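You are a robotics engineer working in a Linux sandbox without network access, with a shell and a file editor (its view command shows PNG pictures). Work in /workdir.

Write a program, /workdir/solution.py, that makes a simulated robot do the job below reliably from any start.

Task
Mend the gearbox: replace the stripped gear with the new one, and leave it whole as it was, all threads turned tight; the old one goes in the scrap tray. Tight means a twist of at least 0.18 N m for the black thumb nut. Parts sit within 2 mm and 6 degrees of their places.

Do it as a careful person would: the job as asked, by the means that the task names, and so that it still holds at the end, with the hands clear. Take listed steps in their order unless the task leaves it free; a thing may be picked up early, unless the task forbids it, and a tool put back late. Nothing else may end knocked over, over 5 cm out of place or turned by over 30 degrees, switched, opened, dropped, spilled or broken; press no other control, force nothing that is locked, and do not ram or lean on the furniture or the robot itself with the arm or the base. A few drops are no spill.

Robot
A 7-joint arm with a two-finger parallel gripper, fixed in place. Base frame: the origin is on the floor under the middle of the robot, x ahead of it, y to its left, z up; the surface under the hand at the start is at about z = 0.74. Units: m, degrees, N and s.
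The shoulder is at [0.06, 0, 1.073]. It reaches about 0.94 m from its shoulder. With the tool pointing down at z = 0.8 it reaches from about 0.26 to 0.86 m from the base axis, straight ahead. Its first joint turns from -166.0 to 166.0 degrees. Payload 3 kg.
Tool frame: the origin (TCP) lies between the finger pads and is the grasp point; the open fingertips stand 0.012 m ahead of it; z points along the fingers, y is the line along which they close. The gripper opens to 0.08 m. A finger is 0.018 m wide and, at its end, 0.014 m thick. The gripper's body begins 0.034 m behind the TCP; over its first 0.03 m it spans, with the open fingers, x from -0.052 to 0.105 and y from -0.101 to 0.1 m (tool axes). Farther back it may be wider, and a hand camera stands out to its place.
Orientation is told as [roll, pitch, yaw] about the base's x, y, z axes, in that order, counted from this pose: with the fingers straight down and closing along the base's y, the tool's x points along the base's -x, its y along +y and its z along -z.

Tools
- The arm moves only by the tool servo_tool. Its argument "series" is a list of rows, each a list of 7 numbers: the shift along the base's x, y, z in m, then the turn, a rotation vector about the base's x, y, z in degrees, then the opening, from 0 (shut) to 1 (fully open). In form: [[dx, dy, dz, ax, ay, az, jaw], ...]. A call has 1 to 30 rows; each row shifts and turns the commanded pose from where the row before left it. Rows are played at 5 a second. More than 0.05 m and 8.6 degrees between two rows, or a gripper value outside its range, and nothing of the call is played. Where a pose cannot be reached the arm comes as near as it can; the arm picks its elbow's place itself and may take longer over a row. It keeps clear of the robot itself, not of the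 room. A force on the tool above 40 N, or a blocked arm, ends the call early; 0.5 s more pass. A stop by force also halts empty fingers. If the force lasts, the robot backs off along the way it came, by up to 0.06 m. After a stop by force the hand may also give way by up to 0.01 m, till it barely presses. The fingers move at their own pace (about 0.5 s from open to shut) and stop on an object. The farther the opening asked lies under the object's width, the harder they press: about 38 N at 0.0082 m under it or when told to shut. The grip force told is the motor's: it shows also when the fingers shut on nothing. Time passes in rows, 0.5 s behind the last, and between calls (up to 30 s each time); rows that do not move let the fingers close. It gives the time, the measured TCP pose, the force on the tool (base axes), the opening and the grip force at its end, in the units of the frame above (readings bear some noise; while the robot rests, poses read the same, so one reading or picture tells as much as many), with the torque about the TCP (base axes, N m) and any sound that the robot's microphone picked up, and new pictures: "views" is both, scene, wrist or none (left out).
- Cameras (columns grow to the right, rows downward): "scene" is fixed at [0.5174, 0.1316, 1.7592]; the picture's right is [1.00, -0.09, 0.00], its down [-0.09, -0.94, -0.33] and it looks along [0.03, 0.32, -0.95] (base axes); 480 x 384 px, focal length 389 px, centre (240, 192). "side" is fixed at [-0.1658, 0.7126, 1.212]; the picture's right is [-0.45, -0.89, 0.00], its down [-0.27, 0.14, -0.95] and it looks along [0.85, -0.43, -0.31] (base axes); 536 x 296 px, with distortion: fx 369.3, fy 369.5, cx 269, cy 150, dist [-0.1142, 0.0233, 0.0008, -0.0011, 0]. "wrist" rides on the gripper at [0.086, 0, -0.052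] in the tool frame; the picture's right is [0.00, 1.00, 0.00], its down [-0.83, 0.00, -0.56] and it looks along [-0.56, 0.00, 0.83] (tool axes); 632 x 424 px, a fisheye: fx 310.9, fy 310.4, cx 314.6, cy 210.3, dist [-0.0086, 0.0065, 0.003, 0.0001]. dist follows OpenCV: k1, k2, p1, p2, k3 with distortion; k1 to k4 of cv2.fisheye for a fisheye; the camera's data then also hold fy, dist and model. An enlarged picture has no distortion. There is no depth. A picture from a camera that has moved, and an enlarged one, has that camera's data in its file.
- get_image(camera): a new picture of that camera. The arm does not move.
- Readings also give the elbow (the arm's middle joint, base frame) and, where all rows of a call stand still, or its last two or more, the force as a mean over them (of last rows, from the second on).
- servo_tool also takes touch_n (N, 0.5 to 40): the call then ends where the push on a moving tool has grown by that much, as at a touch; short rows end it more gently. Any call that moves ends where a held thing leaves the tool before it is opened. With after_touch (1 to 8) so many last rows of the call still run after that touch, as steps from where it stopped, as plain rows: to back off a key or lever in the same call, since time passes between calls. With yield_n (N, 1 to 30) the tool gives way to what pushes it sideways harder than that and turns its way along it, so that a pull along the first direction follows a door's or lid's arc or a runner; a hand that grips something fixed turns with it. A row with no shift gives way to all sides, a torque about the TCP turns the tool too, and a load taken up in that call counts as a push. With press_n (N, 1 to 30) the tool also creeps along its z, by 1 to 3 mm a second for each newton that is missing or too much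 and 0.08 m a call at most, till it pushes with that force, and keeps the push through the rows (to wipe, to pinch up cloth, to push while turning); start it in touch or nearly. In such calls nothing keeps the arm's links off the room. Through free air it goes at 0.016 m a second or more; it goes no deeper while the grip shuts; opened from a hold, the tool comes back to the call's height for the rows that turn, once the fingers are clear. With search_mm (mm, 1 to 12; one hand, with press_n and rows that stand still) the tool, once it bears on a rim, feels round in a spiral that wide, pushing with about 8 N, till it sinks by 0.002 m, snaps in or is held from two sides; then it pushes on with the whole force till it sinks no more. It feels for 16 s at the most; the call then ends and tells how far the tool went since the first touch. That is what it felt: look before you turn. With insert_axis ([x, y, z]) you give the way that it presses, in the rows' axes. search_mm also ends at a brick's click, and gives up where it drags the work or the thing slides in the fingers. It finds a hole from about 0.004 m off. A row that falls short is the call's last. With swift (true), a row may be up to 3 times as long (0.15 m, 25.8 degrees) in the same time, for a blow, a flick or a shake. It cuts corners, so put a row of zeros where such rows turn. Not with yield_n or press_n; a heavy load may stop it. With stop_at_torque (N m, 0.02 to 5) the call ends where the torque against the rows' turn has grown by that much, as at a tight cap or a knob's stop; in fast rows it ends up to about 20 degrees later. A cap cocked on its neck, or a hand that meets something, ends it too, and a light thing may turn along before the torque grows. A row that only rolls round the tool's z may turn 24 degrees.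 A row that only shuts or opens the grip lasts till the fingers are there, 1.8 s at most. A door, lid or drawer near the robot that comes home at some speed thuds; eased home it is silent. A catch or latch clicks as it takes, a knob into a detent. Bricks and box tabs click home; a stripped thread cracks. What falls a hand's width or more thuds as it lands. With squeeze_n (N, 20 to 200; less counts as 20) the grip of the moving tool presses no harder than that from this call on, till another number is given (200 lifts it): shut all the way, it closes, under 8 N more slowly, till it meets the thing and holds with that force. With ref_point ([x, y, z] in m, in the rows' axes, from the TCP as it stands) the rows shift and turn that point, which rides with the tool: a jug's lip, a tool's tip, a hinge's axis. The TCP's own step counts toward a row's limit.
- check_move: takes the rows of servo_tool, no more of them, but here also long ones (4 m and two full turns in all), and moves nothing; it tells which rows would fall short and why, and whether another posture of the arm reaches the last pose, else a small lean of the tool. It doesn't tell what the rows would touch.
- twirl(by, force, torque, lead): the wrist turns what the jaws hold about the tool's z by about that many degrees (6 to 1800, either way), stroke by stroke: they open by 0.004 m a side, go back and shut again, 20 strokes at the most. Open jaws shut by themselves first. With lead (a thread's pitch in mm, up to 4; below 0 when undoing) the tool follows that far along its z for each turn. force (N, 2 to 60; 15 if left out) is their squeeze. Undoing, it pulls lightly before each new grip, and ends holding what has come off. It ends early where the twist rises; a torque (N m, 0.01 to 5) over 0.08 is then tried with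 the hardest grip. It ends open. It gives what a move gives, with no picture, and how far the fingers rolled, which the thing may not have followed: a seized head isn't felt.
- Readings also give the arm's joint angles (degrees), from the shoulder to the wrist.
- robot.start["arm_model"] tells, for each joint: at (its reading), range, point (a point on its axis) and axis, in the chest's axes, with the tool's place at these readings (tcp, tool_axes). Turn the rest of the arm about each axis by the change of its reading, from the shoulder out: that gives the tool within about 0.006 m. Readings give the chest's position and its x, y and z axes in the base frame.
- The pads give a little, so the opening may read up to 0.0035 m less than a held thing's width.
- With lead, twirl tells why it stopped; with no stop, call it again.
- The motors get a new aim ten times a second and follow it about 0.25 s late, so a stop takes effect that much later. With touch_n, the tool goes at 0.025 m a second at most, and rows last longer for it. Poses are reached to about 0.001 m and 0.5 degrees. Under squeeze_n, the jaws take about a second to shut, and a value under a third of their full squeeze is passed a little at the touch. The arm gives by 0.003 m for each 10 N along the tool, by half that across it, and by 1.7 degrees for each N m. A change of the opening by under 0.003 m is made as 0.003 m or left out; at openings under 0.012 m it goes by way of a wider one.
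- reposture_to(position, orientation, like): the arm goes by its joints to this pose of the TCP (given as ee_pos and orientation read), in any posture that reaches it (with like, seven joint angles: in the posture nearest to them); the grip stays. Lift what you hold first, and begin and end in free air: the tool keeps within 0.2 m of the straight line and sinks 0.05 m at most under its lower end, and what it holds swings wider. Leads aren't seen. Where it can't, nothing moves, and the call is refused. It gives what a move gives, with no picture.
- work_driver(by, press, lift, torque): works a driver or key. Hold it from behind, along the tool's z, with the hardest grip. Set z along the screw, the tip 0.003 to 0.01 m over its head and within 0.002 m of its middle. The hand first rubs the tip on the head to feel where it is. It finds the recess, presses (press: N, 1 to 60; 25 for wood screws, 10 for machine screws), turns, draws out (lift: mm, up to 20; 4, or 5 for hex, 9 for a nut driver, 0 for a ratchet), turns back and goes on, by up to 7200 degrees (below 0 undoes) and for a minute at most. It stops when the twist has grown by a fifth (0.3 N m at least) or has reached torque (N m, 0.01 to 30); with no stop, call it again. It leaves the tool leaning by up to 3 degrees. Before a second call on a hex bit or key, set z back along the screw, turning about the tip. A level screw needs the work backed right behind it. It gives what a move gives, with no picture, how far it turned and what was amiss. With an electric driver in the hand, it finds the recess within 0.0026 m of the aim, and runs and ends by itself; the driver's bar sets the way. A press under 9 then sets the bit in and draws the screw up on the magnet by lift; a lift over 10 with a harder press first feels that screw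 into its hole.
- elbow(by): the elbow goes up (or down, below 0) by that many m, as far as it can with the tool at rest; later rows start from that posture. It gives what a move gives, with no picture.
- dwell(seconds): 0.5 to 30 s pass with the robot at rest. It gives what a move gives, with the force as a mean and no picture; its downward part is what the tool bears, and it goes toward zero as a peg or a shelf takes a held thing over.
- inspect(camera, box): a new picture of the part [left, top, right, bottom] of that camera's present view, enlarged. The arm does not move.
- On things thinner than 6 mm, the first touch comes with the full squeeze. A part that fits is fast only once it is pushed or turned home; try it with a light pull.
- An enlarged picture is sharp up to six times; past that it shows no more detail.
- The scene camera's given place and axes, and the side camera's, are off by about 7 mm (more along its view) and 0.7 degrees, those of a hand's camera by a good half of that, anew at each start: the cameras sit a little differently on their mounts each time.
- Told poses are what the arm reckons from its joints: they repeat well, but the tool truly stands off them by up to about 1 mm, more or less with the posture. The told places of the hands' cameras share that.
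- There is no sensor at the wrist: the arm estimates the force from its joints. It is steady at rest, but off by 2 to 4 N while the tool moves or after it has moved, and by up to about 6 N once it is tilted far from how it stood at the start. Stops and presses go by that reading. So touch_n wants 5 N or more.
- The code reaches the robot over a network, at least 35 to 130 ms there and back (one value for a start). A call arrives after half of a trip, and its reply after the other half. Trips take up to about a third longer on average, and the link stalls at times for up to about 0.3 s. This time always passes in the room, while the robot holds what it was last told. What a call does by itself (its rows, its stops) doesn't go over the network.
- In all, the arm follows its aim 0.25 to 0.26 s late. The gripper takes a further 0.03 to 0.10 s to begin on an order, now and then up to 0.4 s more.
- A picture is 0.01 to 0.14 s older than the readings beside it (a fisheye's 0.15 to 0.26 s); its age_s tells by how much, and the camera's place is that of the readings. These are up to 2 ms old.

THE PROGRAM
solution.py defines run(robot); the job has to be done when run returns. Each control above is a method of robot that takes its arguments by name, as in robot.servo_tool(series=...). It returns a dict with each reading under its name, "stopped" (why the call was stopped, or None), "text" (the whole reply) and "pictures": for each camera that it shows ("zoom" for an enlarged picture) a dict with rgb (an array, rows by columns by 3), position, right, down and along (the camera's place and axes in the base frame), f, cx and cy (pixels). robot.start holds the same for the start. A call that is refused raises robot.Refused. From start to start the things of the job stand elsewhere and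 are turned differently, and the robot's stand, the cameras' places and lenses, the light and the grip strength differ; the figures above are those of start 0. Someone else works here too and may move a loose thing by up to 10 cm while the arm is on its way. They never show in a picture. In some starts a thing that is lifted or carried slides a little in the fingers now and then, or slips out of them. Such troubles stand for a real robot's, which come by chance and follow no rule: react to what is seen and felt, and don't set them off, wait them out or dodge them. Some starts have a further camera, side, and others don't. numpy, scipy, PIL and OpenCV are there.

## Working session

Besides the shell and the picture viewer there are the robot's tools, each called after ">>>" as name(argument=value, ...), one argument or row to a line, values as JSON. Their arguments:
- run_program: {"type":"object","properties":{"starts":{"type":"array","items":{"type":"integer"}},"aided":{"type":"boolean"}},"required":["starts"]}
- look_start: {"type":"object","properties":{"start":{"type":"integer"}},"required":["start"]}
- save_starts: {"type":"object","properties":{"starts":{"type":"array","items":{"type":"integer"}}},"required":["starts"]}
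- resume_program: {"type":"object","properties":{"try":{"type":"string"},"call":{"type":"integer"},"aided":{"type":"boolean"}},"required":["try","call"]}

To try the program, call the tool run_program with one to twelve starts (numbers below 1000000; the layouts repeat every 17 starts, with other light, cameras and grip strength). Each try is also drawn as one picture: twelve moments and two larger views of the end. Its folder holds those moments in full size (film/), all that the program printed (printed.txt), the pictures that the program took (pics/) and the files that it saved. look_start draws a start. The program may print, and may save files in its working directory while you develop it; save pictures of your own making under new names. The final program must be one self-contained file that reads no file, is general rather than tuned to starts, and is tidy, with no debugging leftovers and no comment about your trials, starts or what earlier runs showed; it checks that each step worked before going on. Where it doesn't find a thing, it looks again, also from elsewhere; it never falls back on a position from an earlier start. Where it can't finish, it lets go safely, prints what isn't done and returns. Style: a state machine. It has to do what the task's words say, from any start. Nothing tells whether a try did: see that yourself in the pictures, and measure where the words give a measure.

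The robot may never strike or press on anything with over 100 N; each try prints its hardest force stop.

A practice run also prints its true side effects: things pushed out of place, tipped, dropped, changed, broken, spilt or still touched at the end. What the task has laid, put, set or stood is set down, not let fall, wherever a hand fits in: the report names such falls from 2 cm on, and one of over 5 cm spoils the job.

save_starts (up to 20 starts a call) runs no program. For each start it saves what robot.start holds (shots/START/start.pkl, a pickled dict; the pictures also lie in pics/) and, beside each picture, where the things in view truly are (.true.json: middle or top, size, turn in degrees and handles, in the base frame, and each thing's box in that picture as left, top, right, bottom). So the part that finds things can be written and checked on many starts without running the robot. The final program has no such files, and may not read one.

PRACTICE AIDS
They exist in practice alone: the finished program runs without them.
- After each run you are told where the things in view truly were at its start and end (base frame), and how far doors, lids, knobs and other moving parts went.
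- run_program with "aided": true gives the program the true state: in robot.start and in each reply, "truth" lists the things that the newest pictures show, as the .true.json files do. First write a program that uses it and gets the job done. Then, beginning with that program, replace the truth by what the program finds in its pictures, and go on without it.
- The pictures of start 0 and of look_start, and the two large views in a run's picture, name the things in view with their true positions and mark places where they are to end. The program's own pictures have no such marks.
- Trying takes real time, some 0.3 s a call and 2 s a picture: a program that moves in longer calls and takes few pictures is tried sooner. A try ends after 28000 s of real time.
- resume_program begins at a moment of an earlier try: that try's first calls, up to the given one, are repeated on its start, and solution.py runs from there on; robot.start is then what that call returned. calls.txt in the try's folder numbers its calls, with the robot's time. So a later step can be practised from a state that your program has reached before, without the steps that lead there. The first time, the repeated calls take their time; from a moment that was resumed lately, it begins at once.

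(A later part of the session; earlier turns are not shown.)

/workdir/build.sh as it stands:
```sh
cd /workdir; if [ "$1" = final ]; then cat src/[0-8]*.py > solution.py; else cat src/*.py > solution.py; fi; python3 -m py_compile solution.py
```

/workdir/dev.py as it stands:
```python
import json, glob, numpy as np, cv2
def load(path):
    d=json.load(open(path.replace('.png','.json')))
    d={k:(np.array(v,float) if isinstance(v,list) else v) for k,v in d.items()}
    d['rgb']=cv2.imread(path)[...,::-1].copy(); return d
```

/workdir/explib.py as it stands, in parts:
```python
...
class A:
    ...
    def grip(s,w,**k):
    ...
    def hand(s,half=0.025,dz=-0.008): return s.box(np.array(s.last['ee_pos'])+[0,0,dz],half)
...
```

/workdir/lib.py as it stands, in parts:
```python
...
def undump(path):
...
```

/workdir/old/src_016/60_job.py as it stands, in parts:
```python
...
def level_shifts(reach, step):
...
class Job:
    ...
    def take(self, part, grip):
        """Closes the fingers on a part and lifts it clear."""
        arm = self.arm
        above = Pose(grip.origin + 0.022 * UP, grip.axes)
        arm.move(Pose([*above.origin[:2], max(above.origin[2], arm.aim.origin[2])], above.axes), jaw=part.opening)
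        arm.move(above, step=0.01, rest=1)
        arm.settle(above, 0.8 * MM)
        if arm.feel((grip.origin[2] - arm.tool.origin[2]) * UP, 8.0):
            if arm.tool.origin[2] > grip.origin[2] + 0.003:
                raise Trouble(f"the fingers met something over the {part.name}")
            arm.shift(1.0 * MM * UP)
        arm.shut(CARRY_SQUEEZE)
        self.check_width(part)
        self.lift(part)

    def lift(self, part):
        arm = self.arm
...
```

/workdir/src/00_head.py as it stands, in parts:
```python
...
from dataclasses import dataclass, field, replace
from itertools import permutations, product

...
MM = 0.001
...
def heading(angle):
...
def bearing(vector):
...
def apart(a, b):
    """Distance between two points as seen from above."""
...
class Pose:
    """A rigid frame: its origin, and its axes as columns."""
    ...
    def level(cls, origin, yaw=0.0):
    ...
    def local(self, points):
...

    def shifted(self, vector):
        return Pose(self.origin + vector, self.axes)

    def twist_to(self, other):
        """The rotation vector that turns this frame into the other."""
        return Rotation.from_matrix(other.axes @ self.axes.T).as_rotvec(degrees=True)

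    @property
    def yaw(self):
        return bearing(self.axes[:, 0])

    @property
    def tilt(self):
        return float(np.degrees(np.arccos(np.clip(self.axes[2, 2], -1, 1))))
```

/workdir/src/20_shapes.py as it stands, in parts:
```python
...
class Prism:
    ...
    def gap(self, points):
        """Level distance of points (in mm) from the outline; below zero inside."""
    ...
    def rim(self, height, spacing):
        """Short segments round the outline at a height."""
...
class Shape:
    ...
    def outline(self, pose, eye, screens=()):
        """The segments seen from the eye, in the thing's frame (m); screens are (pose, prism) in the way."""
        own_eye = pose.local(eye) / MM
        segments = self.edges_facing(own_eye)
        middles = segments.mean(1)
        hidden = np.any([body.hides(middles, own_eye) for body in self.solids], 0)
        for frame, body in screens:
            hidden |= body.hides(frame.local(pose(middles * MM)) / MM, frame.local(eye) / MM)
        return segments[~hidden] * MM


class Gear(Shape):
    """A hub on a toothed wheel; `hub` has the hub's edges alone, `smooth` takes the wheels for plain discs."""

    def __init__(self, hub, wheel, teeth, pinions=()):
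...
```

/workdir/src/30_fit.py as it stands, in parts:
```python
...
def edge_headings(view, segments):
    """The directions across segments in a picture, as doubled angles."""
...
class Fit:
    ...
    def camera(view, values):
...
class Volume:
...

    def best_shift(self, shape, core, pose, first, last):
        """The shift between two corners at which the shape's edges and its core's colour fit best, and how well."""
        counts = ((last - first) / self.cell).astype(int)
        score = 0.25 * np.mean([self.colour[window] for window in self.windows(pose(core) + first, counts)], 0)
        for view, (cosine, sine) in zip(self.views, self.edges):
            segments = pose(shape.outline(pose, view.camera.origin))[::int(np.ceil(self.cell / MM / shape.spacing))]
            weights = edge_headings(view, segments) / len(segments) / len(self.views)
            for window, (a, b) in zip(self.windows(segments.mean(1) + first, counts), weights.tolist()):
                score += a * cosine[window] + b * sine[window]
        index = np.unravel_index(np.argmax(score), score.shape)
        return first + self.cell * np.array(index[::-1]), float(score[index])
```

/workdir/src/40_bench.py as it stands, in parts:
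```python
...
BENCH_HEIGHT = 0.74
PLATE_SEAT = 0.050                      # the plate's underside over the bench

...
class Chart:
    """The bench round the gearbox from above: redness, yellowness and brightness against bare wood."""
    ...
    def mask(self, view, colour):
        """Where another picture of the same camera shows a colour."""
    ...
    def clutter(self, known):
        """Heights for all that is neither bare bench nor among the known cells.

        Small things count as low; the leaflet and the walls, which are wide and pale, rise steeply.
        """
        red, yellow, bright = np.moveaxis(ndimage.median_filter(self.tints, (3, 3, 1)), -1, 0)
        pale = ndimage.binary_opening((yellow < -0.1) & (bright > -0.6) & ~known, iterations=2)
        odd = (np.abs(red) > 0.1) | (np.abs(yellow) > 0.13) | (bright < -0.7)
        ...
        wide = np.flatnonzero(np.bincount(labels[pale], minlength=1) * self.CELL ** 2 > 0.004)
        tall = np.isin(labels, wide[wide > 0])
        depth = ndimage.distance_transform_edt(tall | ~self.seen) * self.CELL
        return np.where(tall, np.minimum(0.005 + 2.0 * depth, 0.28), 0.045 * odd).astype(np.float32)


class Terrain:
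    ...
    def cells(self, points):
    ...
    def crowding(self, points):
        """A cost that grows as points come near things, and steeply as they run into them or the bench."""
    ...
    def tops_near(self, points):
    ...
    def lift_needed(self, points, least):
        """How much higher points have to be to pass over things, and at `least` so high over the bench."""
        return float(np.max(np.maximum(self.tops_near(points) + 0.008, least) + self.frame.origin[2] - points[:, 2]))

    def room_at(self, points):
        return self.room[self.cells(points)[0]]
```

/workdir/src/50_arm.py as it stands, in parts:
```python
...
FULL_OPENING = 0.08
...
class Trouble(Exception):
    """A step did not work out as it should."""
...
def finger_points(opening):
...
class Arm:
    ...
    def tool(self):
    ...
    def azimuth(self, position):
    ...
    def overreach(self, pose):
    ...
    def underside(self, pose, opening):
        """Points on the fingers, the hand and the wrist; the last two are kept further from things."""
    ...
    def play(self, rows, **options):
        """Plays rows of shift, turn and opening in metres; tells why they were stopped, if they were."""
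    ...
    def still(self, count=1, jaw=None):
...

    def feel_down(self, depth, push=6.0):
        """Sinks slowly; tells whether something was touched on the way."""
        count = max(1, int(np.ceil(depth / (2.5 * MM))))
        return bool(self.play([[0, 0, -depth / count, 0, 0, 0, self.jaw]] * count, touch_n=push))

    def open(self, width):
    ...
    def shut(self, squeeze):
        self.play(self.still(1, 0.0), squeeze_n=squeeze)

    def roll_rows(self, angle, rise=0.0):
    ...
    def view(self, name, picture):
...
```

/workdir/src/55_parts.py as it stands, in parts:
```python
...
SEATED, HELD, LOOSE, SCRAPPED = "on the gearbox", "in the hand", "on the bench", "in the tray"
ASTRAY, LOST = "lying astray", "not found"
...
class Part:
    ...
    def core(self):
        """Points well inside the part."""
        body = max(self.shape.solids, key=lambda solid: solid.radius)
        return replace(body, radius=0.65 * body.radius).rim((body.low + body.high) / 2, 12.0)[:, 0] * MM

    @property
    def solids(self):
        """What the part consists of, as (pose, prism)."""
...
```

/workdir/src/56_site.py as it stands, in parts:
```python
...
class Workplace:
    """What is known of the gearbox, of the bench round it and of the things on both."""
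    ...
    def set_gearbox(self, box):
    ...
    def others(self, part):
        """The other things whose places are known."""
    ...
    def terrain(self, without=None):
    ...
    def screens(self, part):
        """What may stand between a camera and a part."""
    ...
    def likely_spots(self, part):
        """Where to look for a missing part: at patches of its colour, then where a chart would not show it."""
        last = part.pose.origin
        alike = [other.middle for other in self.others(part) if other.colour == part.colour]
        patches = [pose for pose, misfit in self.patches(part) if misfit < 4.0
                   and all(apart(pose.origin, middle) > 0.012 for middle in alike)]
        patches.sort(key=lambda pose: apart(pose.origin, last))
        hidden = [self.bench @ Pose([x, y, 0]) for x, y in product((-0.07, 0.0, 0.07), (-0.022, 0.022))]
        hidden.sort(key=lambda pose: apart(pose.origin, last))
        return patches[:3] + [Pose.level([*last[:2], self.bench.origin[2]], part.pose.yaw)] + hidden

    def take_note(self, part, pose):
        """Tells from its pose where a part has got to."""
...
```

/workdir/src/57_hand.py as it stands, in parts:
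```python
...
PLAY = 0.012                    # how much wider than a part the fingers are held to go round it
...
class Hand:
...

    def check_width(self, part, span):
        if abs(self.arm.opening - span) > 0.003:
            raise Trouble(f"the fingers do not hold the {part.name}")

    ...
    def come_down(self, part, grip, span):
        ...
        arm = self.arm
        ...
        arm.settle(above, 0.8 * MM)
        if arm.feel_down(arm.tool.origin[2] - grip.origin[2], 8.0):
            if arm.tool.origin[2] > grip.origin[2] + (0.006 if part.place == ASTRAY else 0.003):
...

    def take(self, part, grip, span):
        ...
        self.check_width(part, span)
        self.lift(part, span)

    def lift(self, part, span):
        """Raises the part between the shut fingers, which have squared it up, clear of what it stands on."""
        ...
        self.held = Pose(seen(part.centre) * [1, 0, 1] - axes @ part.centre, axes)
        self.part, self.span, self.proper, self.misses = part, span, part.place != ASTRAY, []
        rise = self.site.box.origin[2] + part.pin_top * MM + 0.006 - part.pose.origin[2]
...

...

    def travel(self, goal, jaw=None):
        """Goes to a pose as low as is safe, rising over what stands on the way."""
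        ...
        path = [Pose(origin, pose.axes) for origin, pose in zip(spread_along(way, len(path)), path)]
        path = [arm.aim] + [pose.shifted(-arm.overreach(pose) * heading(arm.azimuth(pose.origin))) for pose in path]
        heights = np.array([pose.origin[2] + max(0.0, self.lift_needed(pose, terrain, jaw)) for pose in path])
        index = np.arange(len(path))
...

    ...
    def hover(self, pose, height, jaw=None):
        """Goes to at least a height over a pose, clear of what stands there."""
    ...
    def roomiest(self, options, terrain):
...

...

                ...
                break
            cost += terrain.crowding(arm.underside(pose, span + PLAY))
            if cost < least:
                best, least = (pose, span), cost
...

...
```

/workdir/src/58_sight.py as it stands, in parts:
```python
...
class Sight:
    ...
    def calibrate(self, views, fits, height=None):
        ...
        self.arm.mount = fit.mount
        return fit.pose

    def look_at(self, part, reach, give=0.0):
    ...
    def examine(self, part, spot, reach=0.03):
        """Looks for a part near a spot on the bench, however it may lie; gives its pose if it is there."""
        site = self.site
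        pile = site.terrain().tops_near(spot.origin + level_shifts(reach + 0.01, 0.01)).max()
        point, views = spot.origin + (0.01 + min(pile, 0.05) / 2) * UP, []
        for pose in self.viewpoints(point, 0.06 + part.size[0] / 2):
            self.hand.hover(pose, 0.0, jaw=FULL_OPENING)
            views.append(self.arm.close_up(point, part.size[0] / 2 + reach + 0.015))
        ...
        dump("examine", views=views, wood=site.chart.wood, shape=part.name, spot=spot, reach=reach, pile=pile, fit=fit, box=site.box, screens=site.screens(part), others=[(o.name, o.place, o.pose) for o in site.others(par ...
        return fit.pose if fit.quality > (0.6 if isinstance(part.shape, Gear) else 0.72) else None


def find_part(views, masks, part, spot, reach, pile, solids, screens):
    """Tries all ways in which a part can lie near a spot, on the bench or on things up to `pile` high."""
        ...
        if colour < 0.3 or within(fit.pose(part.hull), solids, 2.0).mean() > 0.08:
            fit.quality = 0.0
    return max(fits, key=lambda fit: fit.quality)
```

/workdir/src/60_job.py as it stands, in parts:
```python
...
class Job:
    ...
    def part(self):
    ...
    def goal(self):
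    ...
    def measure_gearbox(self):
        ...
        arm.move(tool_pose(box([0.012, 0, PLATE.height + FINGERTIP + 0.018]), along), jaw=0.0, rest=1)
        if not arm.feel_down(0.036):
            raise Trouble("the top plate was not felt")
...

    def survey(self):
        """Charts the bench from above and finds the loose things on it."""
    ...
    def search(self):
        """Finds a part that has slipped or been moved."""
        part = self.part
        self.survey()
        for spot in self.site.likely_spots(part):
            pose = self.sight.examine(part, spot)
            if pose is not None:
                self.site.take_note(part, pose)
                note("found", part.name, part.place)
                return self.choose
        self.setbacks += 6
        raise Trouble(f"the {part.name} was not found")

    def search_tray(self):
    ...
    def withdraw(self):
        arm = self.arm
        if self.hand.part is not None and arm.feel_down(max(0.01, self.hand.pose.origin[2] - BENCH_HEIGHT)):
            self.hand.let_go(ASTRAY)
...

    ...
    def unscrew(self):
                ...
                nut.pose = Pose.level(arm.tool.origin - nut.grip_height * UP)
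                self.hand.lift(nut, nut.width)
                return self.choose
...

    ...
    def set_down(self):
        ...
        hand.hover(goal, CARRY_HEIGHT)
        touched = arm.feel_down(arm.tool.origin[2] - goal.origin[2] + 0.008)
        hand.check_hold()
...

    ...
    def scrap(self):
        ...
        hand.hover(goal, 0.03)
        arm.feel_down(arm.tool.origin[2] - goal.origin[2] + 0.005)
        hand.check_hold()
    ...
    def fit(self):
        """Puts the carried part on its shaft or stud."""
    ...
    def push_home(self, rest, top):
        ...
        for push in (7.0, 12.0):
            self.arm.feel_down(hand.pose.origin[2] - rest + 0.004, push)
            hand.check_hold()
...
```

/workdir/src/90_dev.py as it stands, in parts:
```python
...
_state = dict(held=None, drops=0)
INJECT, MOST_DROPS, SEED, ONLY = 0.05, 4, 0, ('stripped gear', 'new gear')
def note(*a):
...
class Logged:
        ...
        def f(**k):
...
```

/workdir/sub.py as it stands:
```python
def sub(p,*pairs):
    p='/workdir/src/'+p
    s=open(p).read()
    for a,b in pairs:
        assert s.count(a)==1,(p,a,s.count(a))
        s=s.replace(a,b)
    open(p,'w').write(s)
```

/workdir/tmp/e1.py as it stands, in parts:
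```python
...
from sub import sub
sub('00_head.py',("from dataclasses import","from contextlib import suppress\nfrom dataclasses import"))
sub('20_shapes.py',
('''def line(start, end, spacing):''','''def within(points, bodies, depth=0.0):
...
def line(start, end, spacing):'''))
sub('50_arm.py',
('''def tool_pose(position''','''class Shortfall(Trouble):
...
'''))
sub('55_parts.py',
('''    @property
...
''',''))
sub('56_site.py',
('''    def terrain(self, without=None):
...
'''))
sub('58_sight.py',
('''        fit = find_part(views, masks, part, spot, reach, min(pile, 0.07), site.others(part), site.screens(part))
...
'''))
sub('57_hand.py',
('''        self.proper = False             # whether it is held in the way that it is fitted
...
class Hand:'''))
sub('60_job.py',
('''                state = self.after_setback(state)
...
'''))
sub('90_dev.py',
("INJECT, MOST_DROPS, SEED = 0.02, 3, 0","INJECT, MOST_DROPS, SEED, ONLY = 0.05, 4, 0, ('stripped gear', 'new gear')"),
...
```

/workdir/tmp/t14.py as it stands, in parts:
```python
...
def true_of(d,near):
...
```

```bash
cd /workdir && cat > tmp/e2.py <<'E'
import sys; sys.path.insert(0,'/workdir')
from sub import sub
sub('30_fit.py',
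('''    def best_shift(self, shape, core, pose, first, last):
        """The shift between two corners at which the shape's edges and its core's colour fit best, and how well."""
''','''    def best_shift(self, shape, core, pose, first, last):
        """The shift between two corners at which the shape's edges and its core's colour fit best, and how well."""
'''),
('''            segments = pose(shape.outline(pose, view.camera.origin))[::int(np.ceil(self.cell / MM / shape.spacing))]
            weights = edge_headings(view, segments) / len(segments) / len(self.views)
''','''            outline = pose(shape.outline(pose, view.camera.origin))
            segments = outline[::int(np.ceil(self.cell / MM / shape.spacing))]
            weights = edge_headings(view, segments) * shape.evidence(outline) / len(segments) / len(self.views)
'''))
sub('20_shapes.py',
('''        return segments[~hidden] * MM
''','''        return segments[~hidden] * MM

    def evidence(self, outline):
        """How much a match of this outline counts, against one with more or fewer of the edges in sight."""
        return float(np.sqrt(len(outline) / (0.75 * len(self.edges))))
'''))
sub('40_bench.py',
('''PLATE_SEAT = 0.050 ''','''WALL_HEIGHT = 1.0
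PLATE_SEAT = 0.050 '''),
('''        Small things count as low; the leaflet and the walls, which are wide and pale, rise steeply.
''','''        Small things count as low. Wide and pale things shut off all behind them: near the gearbox
        that is its leaflet, which leans back; far to either side it is a wall.
'''),
('''        tall = np.isin(labels, wide[wide > 0])
        depth = ndimage.distance_transform_edt(tall | ~self.seen) * self.CELL
        return np.where(tall, np.minimum(0.005 + 2.0 * depth, 0.28), 0.045 * odd).astype(np.float32)
''','''        tall = self.shadow(np.isin(labels, wide[wide > 0]) & pale)
        slopes = np.minimum(0.005 + 2.0 * self.CELL * ndimage.distance_transform_edt(tall), 0.28)
        heights = np.where(np.abs(self.AXIS) > 0.34, WALL_HEIGHT, slopes) * tall
        return np.maximum(heights, 0.045 * (odd & ~tall)).astype(np.float32)

    def shadow(self, cells):
        """These cells and all that lie behind them, as seen from the middle."""
        middle = len(self.AXIS) // 2
        nearer = [np.round(middle + scale * self.AXIS / self.CELL).astype(int) for scale in np.linspace(0.2, 1.0, 100)]
        return np.any([cells[np.ix_(index, index)] for index in nearer], 0)
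'''),
('''        """How much higher points have to be to pass over things, and at `least` so high over the bench."""
        return float(np.max(np.maximum(self.tops_near(points) + 0.008, least) + self.frame.origin[2] - points[:, 2]))
''','''        """How much higher points have to be to pass over things, and at `least` so high over the bench."""
        tops = self.tops_near(points)
        floor = np.maximum(np.where(tops < WALL_HEIGHT, tops, 0.0) + 0.008, least)
        return float(np.max(floor + self.frame.origin[2] - points[:, 2]))

    def near_wall(self, points):
        return self.tops_near(points).max() >= WALL_HEIGHT
'''))
sub('50_arm.py',
('''    def feel_down(self, depth, push=6.0):
        """Sinks slowly; tells whether something was touched on the way."""
        count = max(1, int(np.ceil(depth / (2.5 * MM))))
        return bool(self.play([[0, 0, -depth / count, 0, 0, 0, self.jaw]] * count, touch_n=push))
''','''    def feel_down(self, depth, beyond=0.0, push=6.0):
        """Sinks by `depth`, and creeps on by at most `beyond`; tells whether something was touched on the way."""
        brisk, rows = max(0.0, depth - 3.0 * MM), []
        for length, step in [(brisk, 2.5 * MM), (max(1.0 * MM, depth + beyond - brisk), 1.0 * MM)]:
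            count = int(np.ceil(length / step))
            rows += [[0, 0, -length / max(count, 1), 0, 0, 0, self.jaw]] * count
        return bool(self.play(rows, touch_n=push))
'''),
('''        self.play(self.still(1, 0.0), squeeze_n=squeeze)
''','''        if self.play(self.still(1, 0.0), squeeze_n=squeeze):
            self.play(self.still(1, 0.0))
'''))
sub('55_parts.py',
('''        """Points well inside the part."""
        body = max(self.shape.solids, key=lambda solid: solid.radius)
        return replace(body, radius=0.65 * body.radius).rim((body.low + body.high) / 2, 12.0)[:, 0] * MM
''','''        """Points well inside the part."""
        cores = [replace(body, radius=0.65 * body.radius) for body in self.shape.solids]
        return np.concatenate([body.rim((body.low + body.high) / 2, 12.0)[:, 0] for body in cores]) * MM
'''))
sub('56_site.py',
('''        """Where to look for a missing part: at patches of its colour, then where a chart would not show it."""
        last = part.pose.origin
        alike = [other.middle for other in self.others(part) if other.colour == part.colour]
        patches = [pose for pose, misfit in self.patches(part) if misfit < 4.0
                   and all(apart(pose.origin, middle) > 0.012 for middle in alike)]
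        patches.sort(key=lambda pose: apart(pose.origin, last))
        hidden = [self.bench @ Pose([x, y, 0]) for x, y in product((-0.07, 0.0, 0.07), (-0.022, 0.022))]
        hidden.sort(key=lambda pose: apart(pose.origin, last))
        return patches[:3] + [Pose.level([*last[:2], self.bench.origin[2]], part.pose.yaw)] + hidden
''','''        """Where to look for a missing part: at patches of its colour, and where a chart would not show it."""
        last = Pose.level([*part.middle[:2], self.bench.origin[2]], part.pose.yaw)
        known = [other for other in self.others(part) if other is not self.tray and other.place != SEATED]
        patches = [(pose, misfit) for pose, misfit in self.patches(part) if misfit < 4.0
                   and all(other.bulk.gap(other.pose.local(pose.origin) / MM) > 2.0 for other in known)]
        patches = sorted(patches, key=lambda patch: apart(patch[0].origin, last.origin) + 0.1 * patch[1])[:4]
        hidden = [self.bench @ Pose([x, y, 0]) for x, y in product((-0.07, 0.0, 0.07), (-0.022, 0.022))]
        hidden.sort(key=lambda pose: apart(pose.origin, last.origin))
        return ([pose for pose, misfit in patches if misfit < 1.3] + [last]
                + [pose for pose, misfit in patches if misfit >= 1.3] + hidden)
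'''))
sub('57_hand.py',
('''    def check_width(self, part, span):
        if abs(self.arm.opening - span) > 0.003:
''','''    def check_width(self, part, span):
        if abs(self.arm.opening - span) > (0.005 if part.place == ASTRAY else 0.003):
'''),
("arm.feel_down(arm.tool.origin[2] - grip.origin[2], 8.0)","arm.feel_down(arm.tool.origin[2] - grip.origin[2], push=8.0)"),
('''        self.lift(part, span)

    def lift(self, part, span):''','''        self.lift(part)

    def lift(self, part):'''),
('''self.misses = part, span, part.place''','''self.misses = part, arm.opening, part.place'''),
('''        path = [arm.aim] + [pose.shifted(-arm.overreach(pose) * heading(arm.azimuth(pose.origin))) for pose in path]
''','''        path = [arm.aim] + [self.drawn_in(pose, terrain) for pose in path]
'''),
('''    def travel(self, goal, jaw=None):''','''    def drawn_in(self, pose, terrain):
        """A pose shifted so far that it is within the arm's reach, and that the hand keeps off the walls."""
        arm = self.arm
        pose = pose.shifted(-arm.overreach(pose) * heading(arm.azimuth(pose.origin)))
        for _ in range(20):
            if not terrain.near_wall(arm.underside(pose, FULL_OPENING)):
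                break
            pose = pose.shifted(0.01 * heading(bearing(self.site.box.origin - pose.origin)))
        return pose

    def travel(self, goal, jaw=None):'''),
('''            cost += terrain.crowding(arm.underside(pose, span + PLAY))
''','''            cost += terrain.crowding(np.concatenate([arm.underside(pose, span + PLAY), pose(finger_points(span))]))
'''))
sub('58_sight.py',
('''        pile = site.terrain().tops_near(spot.origin + level_shifts(reach + 0.01, 0.01)).max()
''','''        terrain = site.terrain()
        pile = terrain.tops_near(spot.origin + level_shifts(reach + 0.01, 0.01)).max()
'''),
("self.hand.hover(pose, 0.0, jaw=FULL_OPENING)","self.hand.hover(self.hand.drawn_in(pose, terrain), 0.0, jaw=FULL_OPENING)"),
('''            fit.quality = 0.0
    return max(fits, key=lambda fit: fit.quality)
''','''            fit.quality = 0.0
    return max(fits, key=lambda fit: fit.quality * sum(
        shape.evidence(shape.outline(fit.pose, view.camera.origin, screens)) for view in views))
'''))
sub('60_job.py',
("arm.feel_down(0.036)","arm.feel_down(0.015, 0.02)"),
("self.hand.lift(nut, nut.width)","self.hand.lift(nut)"),
("arm.feel_down(max(0.01, self.hand.pose.origin[2] - BENCH_HEIGHT))","arm.feel_down(self.hand.pose.origin[2] - BENCH_HEIGHT, 0.01)"),
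("arm.feel_down(arm.tool.origin[2] - goal.origin[2] + 0.008)","arm.feel_down(arm.tool.origin[2] - goal.origin[2], 0.008)"),
("arm.feel_down(arm.tool.origin[2] - goal.origin[2] + 0.005)","arm.feel_down(arm.tool.origin[2] - goal.origin[2], 0.005)"),
("self.arm.feel_down(hand.pose.origin[2] - rest + 0.004, push)","self.arm.feel_down(hand.pose.origin[2] - rest, 0.004, push)"))
E
python3 tmp/e2.py && sh build.sh && cat > tmp/t33.py <<'E'
import sys,time; sys.path.insert(0,'/workdir'); sys.path.insert(0,'/workdir/tmp')
from t14 import *
from multiprocessing import Pool
def one(p):
    d=undump(p); site=Workplace(); site.set_gearbox(d['box']); parts={q.name:q for q in site.things}; part=parts[d['shape']]
    for q in site.things: q.place=LOST
    for n,pl,pose in d['others']: parts[n].place=pl; parts[n].pose=pose
    ch=Chart.__new__(Chart); ch.wood=d['wood']
    masks=[ch.mask(v,part.colour) for v in d['views']]
    t0=time.time(); f=find_part(d['views'],masks,part,d['spot'],d['reach'],min(d['pile'],0.07),site.solids(part),site.screens(part)); dt=time.time()-t0
    c=f.pose(part.centre); t=true_of(d,d['spot'].origin) if d['truth'] else None
    there=t is not None and np.abs(np.array(t['centre'])-d['spot'].origin)[:2].max()<d['reach']+0.002
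    err=np.linalg.norm(c-t['centre'])/MM if t else 999
    ok=f.quality>(0.6 if isinstance(part.shape,Gear) else 0.72)
    tag=('ok' if err<3 else 'WRONG') if ok else ('MISSED' if there else 'none')
    return tag,'%s %s %s q %.2f err %.1f tilt %d/%s at %s %.0fs'%(p.split('/')[-2],p[-16:-12],d['shape'][:10],f.quality,err,f.pose.tilt,t and t.get('tilt'),np.round(d['box'].local(c)/MM),dt),f.quality,isinstance(part.shape,Gear)
if __name__=='__main__':
    cv2.setNumThreads(1)
    ps=[p for a in sys.argv[1:] for p in sorted(glob.glob('/workdir/runs/%s_examine.pkl'%a))]
    with Pool(2) as P: R=P.map(one,ps,1)
    from collections import Counter; print(Counter(r[0] for r in R))
    for r in R:
        if r[0] in('WRONG','MISSED'): print(r[0],r[1])
    for g in (True,False):
        print('gear' if g else 'other','true q',sorted(round(r[2],2) for r in R if r[0]=='ok' and r[3]==g)[:8],'false q',sorted(round(r[2],2) for r in R if r[0]=='none' and r[3]==g)[-8:])
    print(R[0][1])
E
OMP_NUM_THREADS=1 timeout 570 python3 tmp/t33.py "021_start[1258]/*" "021_start174/d0[01]*" "022_start[34679]/*" "022_start10/*" "022_start13/d01*"
```

```text
(no output)
```

```bash
cd /workdir && pkill -f t33.py; cat > tmp/t34.py <<'E'
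import sys; sys.path.insert(0,'/workdir/tmp')
from t33 import *
import cProfile,pstats
pr=cProfile.Profile(); pr.enable()
print(one('/workdir/runs/022_start13/d012_examine.pkl'))
pr.disable(); pstats.Stats(pr).sort_stats('cumtime').print_stats(14)
E
OMP_NUM_THREADS=1 timeout 200 python3 tmp/t34.py | cut -c1-150 | grep -v "^$"
```

```text
('ok', '022_start13 d012 stripped g q 0.74 err 1.4 tilt 1/0 at [ 30.   1. -20.] 13s', 0.7388673453063197, True)
         2851063 function calls (2850974 primitive calls) in 12.747 seconds
   Ordered by: cumulative time
   List reduced from 270 to 14 due to restriction <14>
   ncalls  tottime  percall  cumtime  percall filename:lineno(function)
        1    0.001    0.001   12.748   12.748 /workdir/tmp/t33.py:4(one)
        1    0.004    0.004   12.690   12.690 /workdir/src/58_sight.py:103(find_part)
      184    7.496    0.041    9.148    0.050 /workdir/src/30_fit.py:153(best_shift)
      660    0.032    0.000    1.505    0.002 /workdir/src/20_shapes.py:91(outline)
     1900    0.081    0.000    1.481    0.001 /workdir/src/20_shapes.py:29(rim)
    47976    0.218    0.000    1.366    0.000 /workdir/src/20_shapes.py:58(line)
     1900    0.044    0.000    1.332    0.001 /workdir/src/20_shapes.py:64(ring)
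     2495    0.342    0.000    1.296    0.001 /workdir/src/20_shapes.py:14(gap)
      374    0.004    0.000    1.227    0.003 /workdir/src/55_parts.py:65(hull)
     2292    0.244    0.000    1.181    0.001 /workdir/src/20_shapes.py:20(hides)
    58030    1.177    0.000    1.177    0.000 {method 'reduce' of 'numpy.ufunc' objects}
        6    0.011    0.002    0.921    0.154 /workdir/src/30_fit.py:53(refine)
        7    0.035    0.005    0.741    0.106 /workdir/src/20_shapes.py:49(within)
```

```bash
cd /workdir && python3 - <<'E'
from sub import sub
sub('00_head.py',("from itertools import","from functools import cached_property\nfrom itertools import"))
sub('55_parts.py',("    @property\n    def hull","    @cached_property\n    def hull"),("    @property\n    def core","    @cached_property\n    def core"))
E
sh build.sh; OMP_NUM_THREADS=1 nohup python3 tmp/t33.py "021_start[1258]/*" "021_start174/d0[01]*" "022_start[34679]/*" "022_start10/*" "022_start13/d01*" > tmp/t33.out 2>&1 &
sleep 560; cat tmp/t33.out
```

```text
(no output)
```

```bash
cd /workdir; for i in $(seq 55); do [ -s tmp/t33.out ] && break; sleep 10; done; cat tmp/t33.out; ps aux | grep t33 | head -4 | cut -c1-120
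```

```text
Counter({'ok': 48, 'none': 28, 'WRONG': 1})
WRONG 022_start13 d018 stripped g q 0.60 err 73.4 tilt 108/0 at [-42.  14.  -8.] 10s
gear true q [0.68, 0.68, 0.69, 0.7, 0.73, 0.73, 0.74, 0.74] false q [0.47, 0.49, 0.49, 0.49, 0.5, 0.52, 0.53, 0.54]
other true q [0.81, 0.9, 0.91, 0.91, 0.92, 0.95, 0.97, 0.97] false q [0.37, 0.46, 0.51, 0.56, 0.58, 0.59, 0.61, 0.65]
021_start1 d015 spacer q 0.97 err 0.8 tilt 0/0 at [ -19. -200.  -45.] 19s
agent     5612  0.0  0.0   4320  2624 ?        S    15:47   0:00 grep t33
```

```bash
cd /workdir && python3 - <<'E'
from sub import sub
sub('58_sight.py',
('''however it may lie; gives its pose if it is there."""''','''however it may lie; gives the best fit."""'''),
("        return fit.pose if fit.quality > (0.6 if isinstance(part.shape, Gear) else 0.72) else None\n","        return fit\n"))
sub('60_job.py',
('''        part = self.part
        self.survey()
        for spot in self.site.likely_spots(part):
            pose = self.sight.examine(part, spot)
            if pose is not None:
                self.site.take_note(part, pose)
                note("found", part.name, part.place)
                return self.choose
        self.setbacks += 6
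        raise Trouble(f"the {part.name} was not found")
''','''        part, fits = self.part, []
        sure = 0.66 if isinstance(part.shape, Gear) else 0.76
        self.survey()
        for spot in self.site.likely_spots(part):
            fits.append(self.sight.examine(part, spot))
            if fits[-1].quality > sure:
                break
        best = max(fits, key=lambda fit: fit.quality)
        if best.quality < sure - 0.08:
            self.setbacks += 6
            raise Trouble(f"the {part.name} was not found")
        self.site.take_note(part, best.pose)
        note("found", part.name, part.place)
        return self.choose
'''))
sub('90_dev.py',("0.05, 4, 0, ('stripped gear', 'new gear')","0.025, 4, 1, ()"))
E
sh build.sh; python3 - <<'E'
import sys; sys.path.insert(0,'/workdir')
from lib import *
import glob
ims=[]
for p in ['022_start10/d025','022_start6/d001']:
    d=undump(glob.glob('/workdir/runs/'+p+'_chart.pkl')[0]); c=d['chart']
    cl=c.clutter(np.hypot(*np.meshgrid(c.AXIS,c.AXIS))<0.12)
    ims.append((cv2.applyColorMap(np.clip(cl/0.3*255,0,255).astype(np.uint8),cv2.COLORMAP_JET)*(cl>0)[...,None])[::-1])
cv2.imwrite('tmp/m.png',np.hstack(ims))
E
```

```text
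(no output)
```

View /workdir/tmp/m.png

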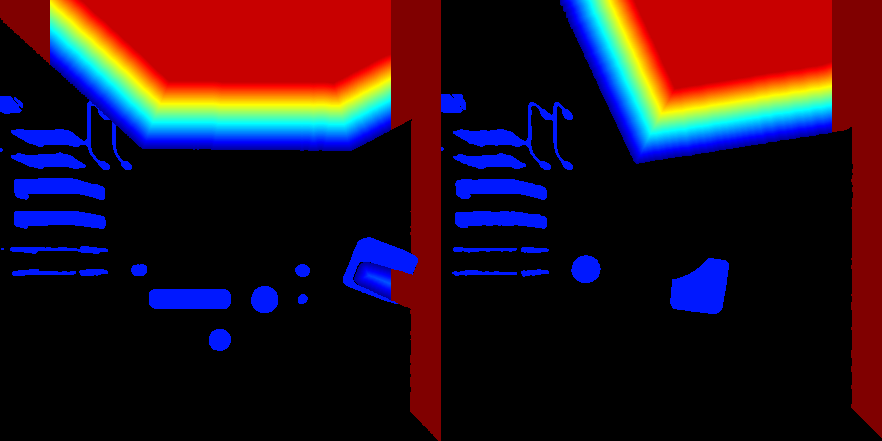

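```bash
cd /workdir && cat > tmp/t35.py <<'E'
import sys; sys.path.insert(0,'/workdir')
from lib import *
import glob
out=[]
for p in sorted(glob.glob('/workdir/runs/0[12]*/d*_chart.pkl')):
    try: d=undump(p)
    except Exception as e: continue
    c=d['chart']
    if not isinstance(c,Chart) or c.tints.shape[:2]!=c.points.shape[:2]: continue
    X,Y=np.meshgrid(c.AXIS,c.AXIS)
    known=(np.abs(X)<0.115)&(np.abs(Y)<0.06)
    cl=c.clutter(known)
    tall=(cl>0)&(np.abs(cl-0.045)>1e-4)
    front=tall&(Y<0.1)&(X<0.36)
    out.append((p.split('/')[-2]+p[-15:-10],int(front.sum()),round(float(Y[tall&(np.abs(X)<0.25)].min()),3) if (tall&(np.abs(X)<0.25)).any() else None, round(float(X[(cl>=1)&(Y<0.05)&(X>0)].min()),3) if ((cl>=1)&(Y<0.05)&(X>0)).any() else None))
print(len(out)); print([o for o in out if o[1]>0 or o[2] is None or o[3] is None]); print(sorted(set(o[2] for o in out if o[2])),sorted(set(o[3] for o in out if o[3])))
E
python3 tmp/t35.py
```

```text
132
[('022_start10/d025', 1251, 0.14, 0.342), ('022_start10/d026', 1239, 0.14, 0.342), ('022_start10/d027', 1248, 0.14, 0.342), ('022_start10/d028', 1243, 0.14, 0.342), ('022_start10/d029', 1250, 0.14, 0.342), ('022_start10/d030', 1244, 0.14, 0.342), ('022_start10/d031', 1254, 0.14, 0.342), ('022_start10/d032', 1264, 0.14, 0.342), ('022_start10/d033', 1255, 0.14, 0.342), ('022_start10/d034', 1260, 0.14, 0.342), ('022_start10/d035', 1247, 0.14, 0.342), ('022_start10/d036', 1254, 0.14, 0.342), ('022_start10/d037', 1250, 0.14, 0.342), ('022_start10/d038', 1253, 0.14, 0.342), ('022_start10/d039', 1241, 0.14, 0.342), ('022_start10/d040', 1244, 0.14, 0.342), ('022_start10/d041', 1269, 0.14, 0.342)]
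[0.114, 0.122, 0.136, 0.138, 0.14, 0.148, 0.15, 0.156, 0.158, 0.16, 0.162, 0.164, 0.166, 0.168, 0.17, 0.172] [0.342, 0.378, 0.38, 0.382]
```

>>> run_program(
  starts=[0,10,11,13,14,15,16,174],
  aided=true,
)

```text
start 0: the program ran to its end; ended at 5668 s after 1347 calls; force stops 0; side effects: scrap tray was pushed out of place; picture: runs/023_start0/film.png
truly, at the start (base frame, m): new gear middle [0.765, 0.503, 0.75], turned -29.0 degrees; double gear middle [0.635, 0.483, 0.774], turned -45.0 degrees; input pinion middle [0.611, 0.507, 0.774], turned -45.0 degrees; gearbox top plate middle [0.638, 0.479, 0.794], turned -45.0 degrees; black thumb nut middle [0.59, 0.527, 0.805], turned -45.0 degrees; black thumb nut middle [0.686, 0.431, 0.805], turned -45.0 degrees; stripped gear middle [0.659, 0.458, 0.77], turned -45.0 degrees; scrap tray top [0.818, 0.398, 0.744], turned -45.0 degrees
truly, at the end (base frame, m): new gear middle [0.659, 0.458, 0.77], turned -89.0 degrees; double gear middle [0.635, 0.483, 0.774], turned -45.0 degrees; input pinion middle [0.611, 0.507, 0.774], turned -45.0 degrees; gearbox top plate middle [0.638, 0.479, 0.794], turned -45.0 degrees; black thumb nut middle [0.59, 0.527, 0.805], turned 40.0 degrees; black thumb nut middle [0.686, 0.431, 0.805], turned -56.0 degrees; stripped gear middle [0.776, 0.257, 0.754], turned -14.0 degrees; scrap tray top [0.78, 0.257, 0.744], turned 66.0 degrees; long side board middle [0.345, 0.624, 0.761], turned -45.0 degrees; long side board middle [0.376, 0.655, 0.761], turned -45.0 degrees
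Setback in park: the arm was stopped in row 1: the held thing left the tool (injected)
Setback in pick_up: the fingers met something over the right thumb nut
Setback in pick_up: the fingers met something over the right thumb nut
Setback in pick_up: the fingers met something over the right thumb nut
Setback in pick_up: the fingers met something over the right thumb nut
Setback in pick_up: the fingers met something over the right thumb nut
Setback in pick_up: the fingers met something over the right thumb nut
Setback in pick_up: the fingers met something over the right thumb nut
Setback in park: the arm was stopped in row 13: the held thing left the tool
Setback in scrap: the arm was stopped in row 1: the held thing left the tool (injected)
Setback in scrap: the arm was stopped in row 6: the held thing left the tool
Setback in fit: the arm was stopped in row 1: the held thing left the tool (injected)
Setback in fit: the arm was stopped in row 10: the held thing left the tool
Setback in fetch: the arm was stopped in row 1: the held thing left the tool (injected)
The gearbox is mended: the new gear is in, both nuts are tight, the old gear is in the tray.

start 10: the program ran to its end; ended at 1009 s after 389 calls; force stops 0; side effects: none; picture: runs/023_start10/film.png
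truly, at the start (base frame, m): new gear middle [0.15, 0.579, 0.75], turned 99.0 degrees; double gear middle [0.058, 0.74, 0.774], turned 0.0 degrees; input pinion middle [0.024, 0.74, 0.774], turned 0.0 degrees; gearbox top plate middle [0.063, 0.74, 0.794], turned 0.0 degrees; black thumb nut middle [-0.005, 0.74, 0.805], turned 0.0 degrees; black thumb nut middle [0.131, 0.74, 0.805], turned 0.0 degrees; stripped gear middle [0.092, 0.74, 0.77], turned 0.0 degrees; scrap tray top [0.233, 0.754, 0.744], turned -9.0 degrees
truly, at the end (base frame, m): new gear middle [0.092, 0.74, 0.77], turned 107.0 degrees; double gear middle [0.057, 0.74, 0.774], turned 0.0 degrees; input pinion middle [0.024, 0.74, 0.774], turned 0.0 degrees; gearbox top plate middle [0.062, 0.74, 0.794], turned 0.0 degrees; black thumb nut middle [-0.006, 0.74, 0.805], turned 138.0 degrees; black thumb nut middle [0.13, 0.74, 0.805], turned 171.0 degrees; stripped gear middle [0.23, 0.747, 0.754], turned 67.0 degrees; scrap tray top [0.233, 0.754, 0.744], turned -9.0 degrees; long side board middle [-0.248, 0.635, 0.761], turned 0.0 degrees; long side board middle [-0.248, 0.679, 0.761], turned 0.0 degrees
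Setback in take_off: the arm was stopped in row 1: the held thing left the tool (injected)
Setback in fetch: the spacer is not where it was
Setback in fetch: the arm was stopped in row 1: the held thing left the tool (injected)
Setback in fit: the arm was stopped in row 1: the held thing left the tool (injected)
The gearbox is mended: the new gear is in, both nuts are tight, the old gear is in the tray.

start 11: the program ran to its end; ended at 1151 s after 433 calls; force stops 0; side effects: none; picture: runs/023_start11/film.png
truly, at the start (base frame, m): new gear middle [0.142, 0.844, 0.75], turned -159.0 degrees; double gear middle [0.058, 0.74, 0.774], turned 0.0 degrees; input pinion middle [0.024, 0.74, 0.774], turned 0.0 degrees; gearbox top plate middle [0.063, 0.74, 0.794], turned 0.0 degrees; black thumb nut middle [-0.005, 0.74, 0.805], turned 0.0 degrees; black thumb nut middle [0.131, 0.74, 0.805], turned 0.0 degrees; stripped gear middle [0.092, 0.74, 0.77], turned 0.0 degrees; scrap tray top [0.247, 0.81, 0.744], turned 0.0 degrees; long side board middle [-0.248, 0.635, 0.761], turned 0.0 degrees; long side board middle [-0.248, 0.679, 0.761], turned 0.0 degrees
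truly, at the end (base frame, m): new gear middle [0.093, 0.74, 0.77], turned 134.0 degrees; double gear middle [0.058, 0.74, 0.774], turned -73.0 degrees; input pinion middle [0.024, 0.74, 0.774], turned 0.0 degrees; gearbox top plate middle [0.063, 0.74, 0.794], turned 0.0 degrees; black thumb nut middle [-0.006, 0.74, 0.805], turned 116.0 degrees; black thumb nut middle [0.13, 0.74, 0.805], turned -180.0 degrees; stripped gear middle [0.246, 0.791, 0.762], turned -73.0 degrees; scrap tray top [0.248, 0.81, 0.744], turned 0.0 degrees; long side board middle [-0.248, 0.635, 0.761], turned 0.0 degrees; long side board middle [-0.248, 0.679, 0.761], turned 0.0 degrees
Setback in park: the arm was stopped in row 1: the held thing left the tool (injected)
Setback in take_off: the arm was stopped in row 1: the held thing left the tool (injected)
Setback in park: the arm was stopped in row 1: the held thing left the tool (injected)
Setback in scrap: the arm was stopped in row 1: the held thing left the tool (injected)
The gearbox is mended: the new gear is in, both nuts are tight, the old gear is in the tray.

start 13: the program ran to its end; ended at 1125 s after 430 calls; force stops 0; side effects: none; picture: runs/023_start13/film.png
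truly, at the start (base frame, m): new gear middle [0.804, -0.117, 0.75], turned -91.0 degrees; double gear middle [0.69, -0.208, 0.774], turned -90.0 degrees; input pinion middle [0.69, -0.174, 0.774], turned -90.0 degrees; gearbox top plate middle [0.69, -0.213, 0.794], turned -90.0 degrees; black thumb nut middle [0.69, -0.145, 0.805], turned -90.0 degrees; black thumb nut middle [0.69, -0.281, 0.805], turned -90.0 degrees; stripped gear middle [0.69, -0.242, 0.77], turned -90.0 degrees; scrap tray top [0.76, -0.397, 0.744], turned -90.0 degrees; long side board middle [0.585, 0.098, 0.761], turned -90.0 degrees; long side board middle [0.629, 0.098, 0.761], turned -90.0 degrees; mudguard middle [0.685, 0.103, 0.756], turned -90.0 degrees; mudguard middle [0.743, 0.103, 0.756], turned -90.0 degrees
truly, at the end (base frame, m): new gear middle [0.69, -0.242, 0.77], turned 33.0 degrees; double gear middle [0.69, -0.207, 0.774], turned -90.0 degrees; input pinion middle [0.69, -0.174, 0.774], turned -90.0 degrees; gearbox top plate middle [0.69, -0.213, 0.794], turned -90.0 degrees; black thumb nut middle [0.69, -0.144, 0.805], turned 51.0 degrees; black thumb nut middle [0.69, -0.28, 0.805], turned 88.0 degrees; stripped gear middle [0.757, -0.397, 0.754], turned -175.0 degrees; scrap tray top [0.76, -0.397, 0.744], turned -90.0 degrees; long side board middle [0.585, 0.098, 0.761], turned -90.0 degrees; long side board middle [0.629, 0.098, 0.761], turned -90.0 degrees; mudguard middle [0.685, 0.103, 0.756], turned -90.0 degrees; mudguard middle [0.743, 0.103, 0.756], turned -90.0 degrees; canopy hoop middle [0.845, -0.029, 0.763], turned -90.0 degrees; canopy hoop middle [0.845, 0.015, 0.763], turned -90.0 degrees; short end board middle [0.797, 0.112, 0.756],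 turned 0.0 degrees
Setback in unscrew: the arm was stopped in row 1: the held thing left the tool (injected)
Setback in park: the arm was stopped in row 1: the held thing left the tool (injected)
Setback in fit: the arm was stopped in row 1: the held thing left the tool (injected)
Setback in fit: the arm was stopped in row 1: the held thing left the tool (injected)
The gearbox is mended: the new gear is in, both nuts are tight, the old gear is in the tray.

start 14: the program ran to its end; ended at 1133 s after 441 calls; force stops 0; side effects: none; picture: runs/023_start14/film.png
truly, at the start (base frame, m): new gear middle [0.366, 0.707, 0.75], turned -23.0 degrees; double gear middle [0.208, 0.74, 0.774], turned 0.0 degrees; input pinion middle [0.174, 0.74, 0.774], turned 0.0 degrees; gearbox top plate middle [0.213, 0.74, 0.794], turned 0.0 degrees; black thumb nut middle [0.145, 0.74, 0.805], turned 0.0 degrees; black thumb nut middle [0.281, 0.74, 0.805], turned 0.0 degrees; stripped gear middle [0.242, 0.74, 0.77], turned 0.0 degrees; scrap tray top [0.397, 0.81, 0.744], turned 0.0 degrees; long side board middle [-0.098, 0.635, 0.761], turned 0.0 degrees; long side board middle [-0.098, 0.679, 0.761], turned 0.0 degrees; mudguard middle [-0.103, 0.735, 0.756], turned 0.0 degrees; mudguard middle [-0.103, 0.793, 0.756], turned 0.0 degrees
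truly, at the end (base frame, m): new gear middle [0.242, 0.74, 0.77], turned 33.0 degrees; double gear middle [0.207, 0.74, 0.774], turned 0.0 degrees; input pinion middle [0.174, 0.74, 0.774], turned 0.0 degrees; gearbox top plate middle [0.213, 0.74, 0.794], turned 0.0 degrees; black thumb nut middle [0.144, 0.74, 0.805], turned 162.0 degrees; black thumb nut middle [0.28, 0.74, 0.805], turned 168.0 degrees; stripped gear middle [0.366, 0.794, 0.764], turned 26.0 degrees; scrap tray top [0.397, 0.81, 0.744], turned 0.0 degrees; long side board middle [-0.098, 0.635, 0.761], turned 0.0 degrees; long side board middle [-0.098, 0.679, 0.761], turned 0.0 degrees; mudguard middle [-0.103, 0.735, 0.756], turned 0.0 degrees
Setback in scrap: the arm was stopped in row 1: the held thing left the tool (injected)
Setback in fetch: the arm was stopped in row 4: the held thing left the tool
Setback in fit: the arm was stopped in row 1: the held thing left the tool (injected)
Setback in fit: the arm was stopped in row 1: the held thing left the tool (injected)
Setback in park: the arm was stopped in row 1: the held thing left the tool (injected)
The gearbox is mended: the new gear is in, both nuts are tight, the old gear is in the tray.

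start 15: the program ran to its end; ended at 1167 s after 448 calls; force stops 0; side effects: none; picture: runs/023_start15/film.png
truly, at the start (base frame, m): new gear middle [0.222, 0.67, 0.75], turned 9.0 degrees; double gear middle [0.008, 0.74, 0.774], turned 0.0 degrees; input pinion middle [-0.026, 0.74, 0.774], turned 0.0 degrees; gearbox top plate middle [0.013, 0.74, 0.794], turned 0.0 degrees; black thumb nut middle [-0.055, 0.74, 0.805], turned 0.0 degrees; black thumb nut middle [0.081, 0.74, 0.805], turned 0.0 degrees; stripped gear middle [0.043, 0.74, 0.77], turned 0.0 degrees; scrap tray top [0.198, 0.81, 0.744], turned 0.0 degrees; long side board middle [-0.297, 0.635, 0.761], turned 0.0 degrees; long side board middle [-0.297, 0.679, 0.761], turned 0.0 degrees
truly, at the end (base frame, m): new gear middle [0.043, 0.74, 0.77], turned 1.0 degrees; double gear middle [0.008, 0.74, 0.774], turned 0.0 degrees; input pinion middle [-0.026, 0.74, 0.774], turned 0.0 degrees; gearbox top plate middle [0.013, 0.74, 0.794], turned 0.0 degrees; black thumb nut middle [-0.055, 0.74, 0.805], turned 110.0 degrees; black thumb nut middle [0.081, 0.74, 0.805], turned 150.0 degrees; stripped gear middle [0.199, 0.807, 0.754], turned -11.0 degrees; scrap tray top [0.2, 0.809, 0.744], turned 1.0 degrees; long side board middle [-0.297, 0.635, 0.761], turned 0.0 degrees
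Setback in park: the arm was stopped in row 1: the held thing left the tool (injected)
Setback in take_off: the arm was stopped in row 1: the held thing left the tool (injected)
Setback in scrap: the arm was stopped in row 1: the held thing left the tool (injected)
Setback in scrap: the arm was stopped in row 1: the held thing left the tool (injected)
Setback in fit: the arm was stopped in row 3: the held thing left the tool
The gearbox is mended: the new gear is in, both nuts are tight, the old gear is in the tray.

start 16: the program ran to its end; ended at 1236 s after 441 calls; force stops 0; side effects: none; picture: runs/023_start16/film.png
truly, at the start (base frame, m): new gear middle [0.335, 0.577, 0.75], turned -131.0 degrees; double gear middle [0.108, 0.64, 0.774], turned 0.0 degrees; input pinion middle [0.074, 0.64, 0.774], turned 0.0 degrees; gearbox top plate middle [0.113, 0.64, 0.794], turned 0.0 degrees; black thumb nut middle [0.045, 0.64, 0.805], turned 0.0 degrees; black thumb nut middle [0.181, 0.64, 0.805], turned 0.0 degrees; stripped gear middle [0.143, 0.64, 0.77], turned 0.0 degrees; scrap tray top [0.298, 0.71, 0.744], turned 0.0 degrees
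truly, at the end (base frame, m): new gear middle [0.143, 0.64, 0.77], turned -126.0 degrees; double gear middle [0.108, 0.64, 0.774], turned 94.0 degrees; input pinion middle [0.074, 0.64, 0.774], turned 0.0 degrees; gearbox top plate middle [0.113, 0.64, 0.794], turned 0.0 degrees; black thumb nut middle [0.045, 0.64, 0.805], turned 125.0 degrees; black thumb nut middle [0.181, 0.64, 0.805], turned -173.0 degrees; stripped gear middle [0.297, 0.704, 0.754], turned 61.0 degrees; scrap tray top [0.298, 0.71, 0.744], turned 0.0 degrees; long side board middle [-0.197, 0.535, 0.761], turned 0.0 degrees; long side board middle [-0.197, 0.579, 0.761], turned 0.0 degrees; mudguard middle [-0.202, 0.635, 0.756], turned 0.0 degrees; mudguard middle [-0.202, 0.693, 0.756], turned 0.0 degrees; canopy hoop middle [-0.071, 0.795, 0.763], turned 0.0 degrees
Setback in park: the arm was stopped in row 1: the held thing left the tool (injected)
Setback in take_off: the arm was stopped in row 1: the held thing left the tool (injected)
Setback in park: the arm was stopped in row 1: the held thing left the tool (injected)
Setback in park: the arm was stopped in row 1: the held thing left the tool (injected)
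The gearbox is mended: the new gear is in, both nuts are tight, the old gear is in the tray.

start 174: the program ran to its end; ended at 2027 s after 627 calls; force stops 0; side effects: none; picture: runs/023_start174/film.png
truly, at the start (base frame, m): new gear middle [0.228, 0.612, 0.75], turned 149.0 degrees; double gear middle [0.158, 0.74, 0.774], turned 0.0 degrees; input pinion middle [0.124, 0.74, 0.774], turned 0.0 degrees; gearbox top plate middle [0.163, 0.74, 0.794], turned 0.0 degrees; black thumb nut middle [0.095, 0.74, 0.805], turned 0.0 degrees; black thumb nut middle [0.231, 0.74, 0.805], turned 0.0 degrees; stripped gear middle [0.192, 0.74, 0.77], turned 0.0 degrees; scrap tray top [0.347, 0.81, 0.744], turned 0.0 degrees; long side board middle [-0.148, 0.635, 0.761], turned 0.0 degrees; long side board middle [-0.148, 0.679, 0.761], turned 0.0 degrees
truly, at the end (base frame, m): new gear middle [0.192, 0.74, 0.77], turned 165.0 degrees; shaft collar middle [0.192, 0.74, 0.784], turned 0.0 degrees; double gear middle [0.158, 0.74, 0.774], turned -1.0 degrees; input pinion middle [0.124, 0.74, 0.774], turned 0.0 degrees; gearbox top plate middle [0.143, 0.668, 0.744], turned 0.0 degrees; black thumb nut middle [0.031, 0.674, 0.747], turned 158.0 degrees; black thumb nut middle [0.32, 0.64, 0.747], turned 160.0 degrees; stripped gear middle [0.345, 0.804, 0.754], turned -105.0 degrees; scrap tray top [0.348, 0.81, 0.744], turned 0.0 degrees; long side board middle [-0.148, 0.635, 0.761], turned 0.0 degrees; long side board middle [-0.148, 0.679, 0.761], turned 0.0 degrees
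Setback in park: the arm was stopped in row 1: the held thing left the tool (injected)
Setback in park: the arm was stopped in row 1: the held thing left the tool (injected)
Setback in pick_up: the fingers met something over the top plate
Setback in pick_up: the fingers do not hold the top plate
Setback in fit: the arm was stopped in row 1: the held thing left the tool (injected)
Setback in fetch: the arm was stopped in row 1: the held thing left the tool (injected)
Setback in fetch: the fingers met something over the top plate
Setback in fetch: the fingers met something over the top plate
Setback in fetch: the fingers met something over the top plate
Setback in fetch: the fingers met something over the top plate
Setback in fetch: the fingers met something over the top plate
Setback in fetch: the fingers met something over the top plate
Setback in fetch: the fingers met something over the top plate
Setback in fetch: the fingers met something over the top plate
Setback in fetch: the fingers met something over the top plate
Setback in fetch: the fingers met something over the top plate
Setback in fetch: the fingers met something over the top plate
Setback in fetch: the fingers met something over the top plate
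Setback in fetch: the fingers met something over the top plate
Setback in fetch: the fingers met something over the top plate
Setback in fetch: the fingers met something over the top plate
The gearbox is not mended. The top plate is not found. Not done:
  putting the top plate on the gearbox
  putting the right thumb nut on the gearbox, tight
  putting the left thumb nut on the gearbox, tight
```

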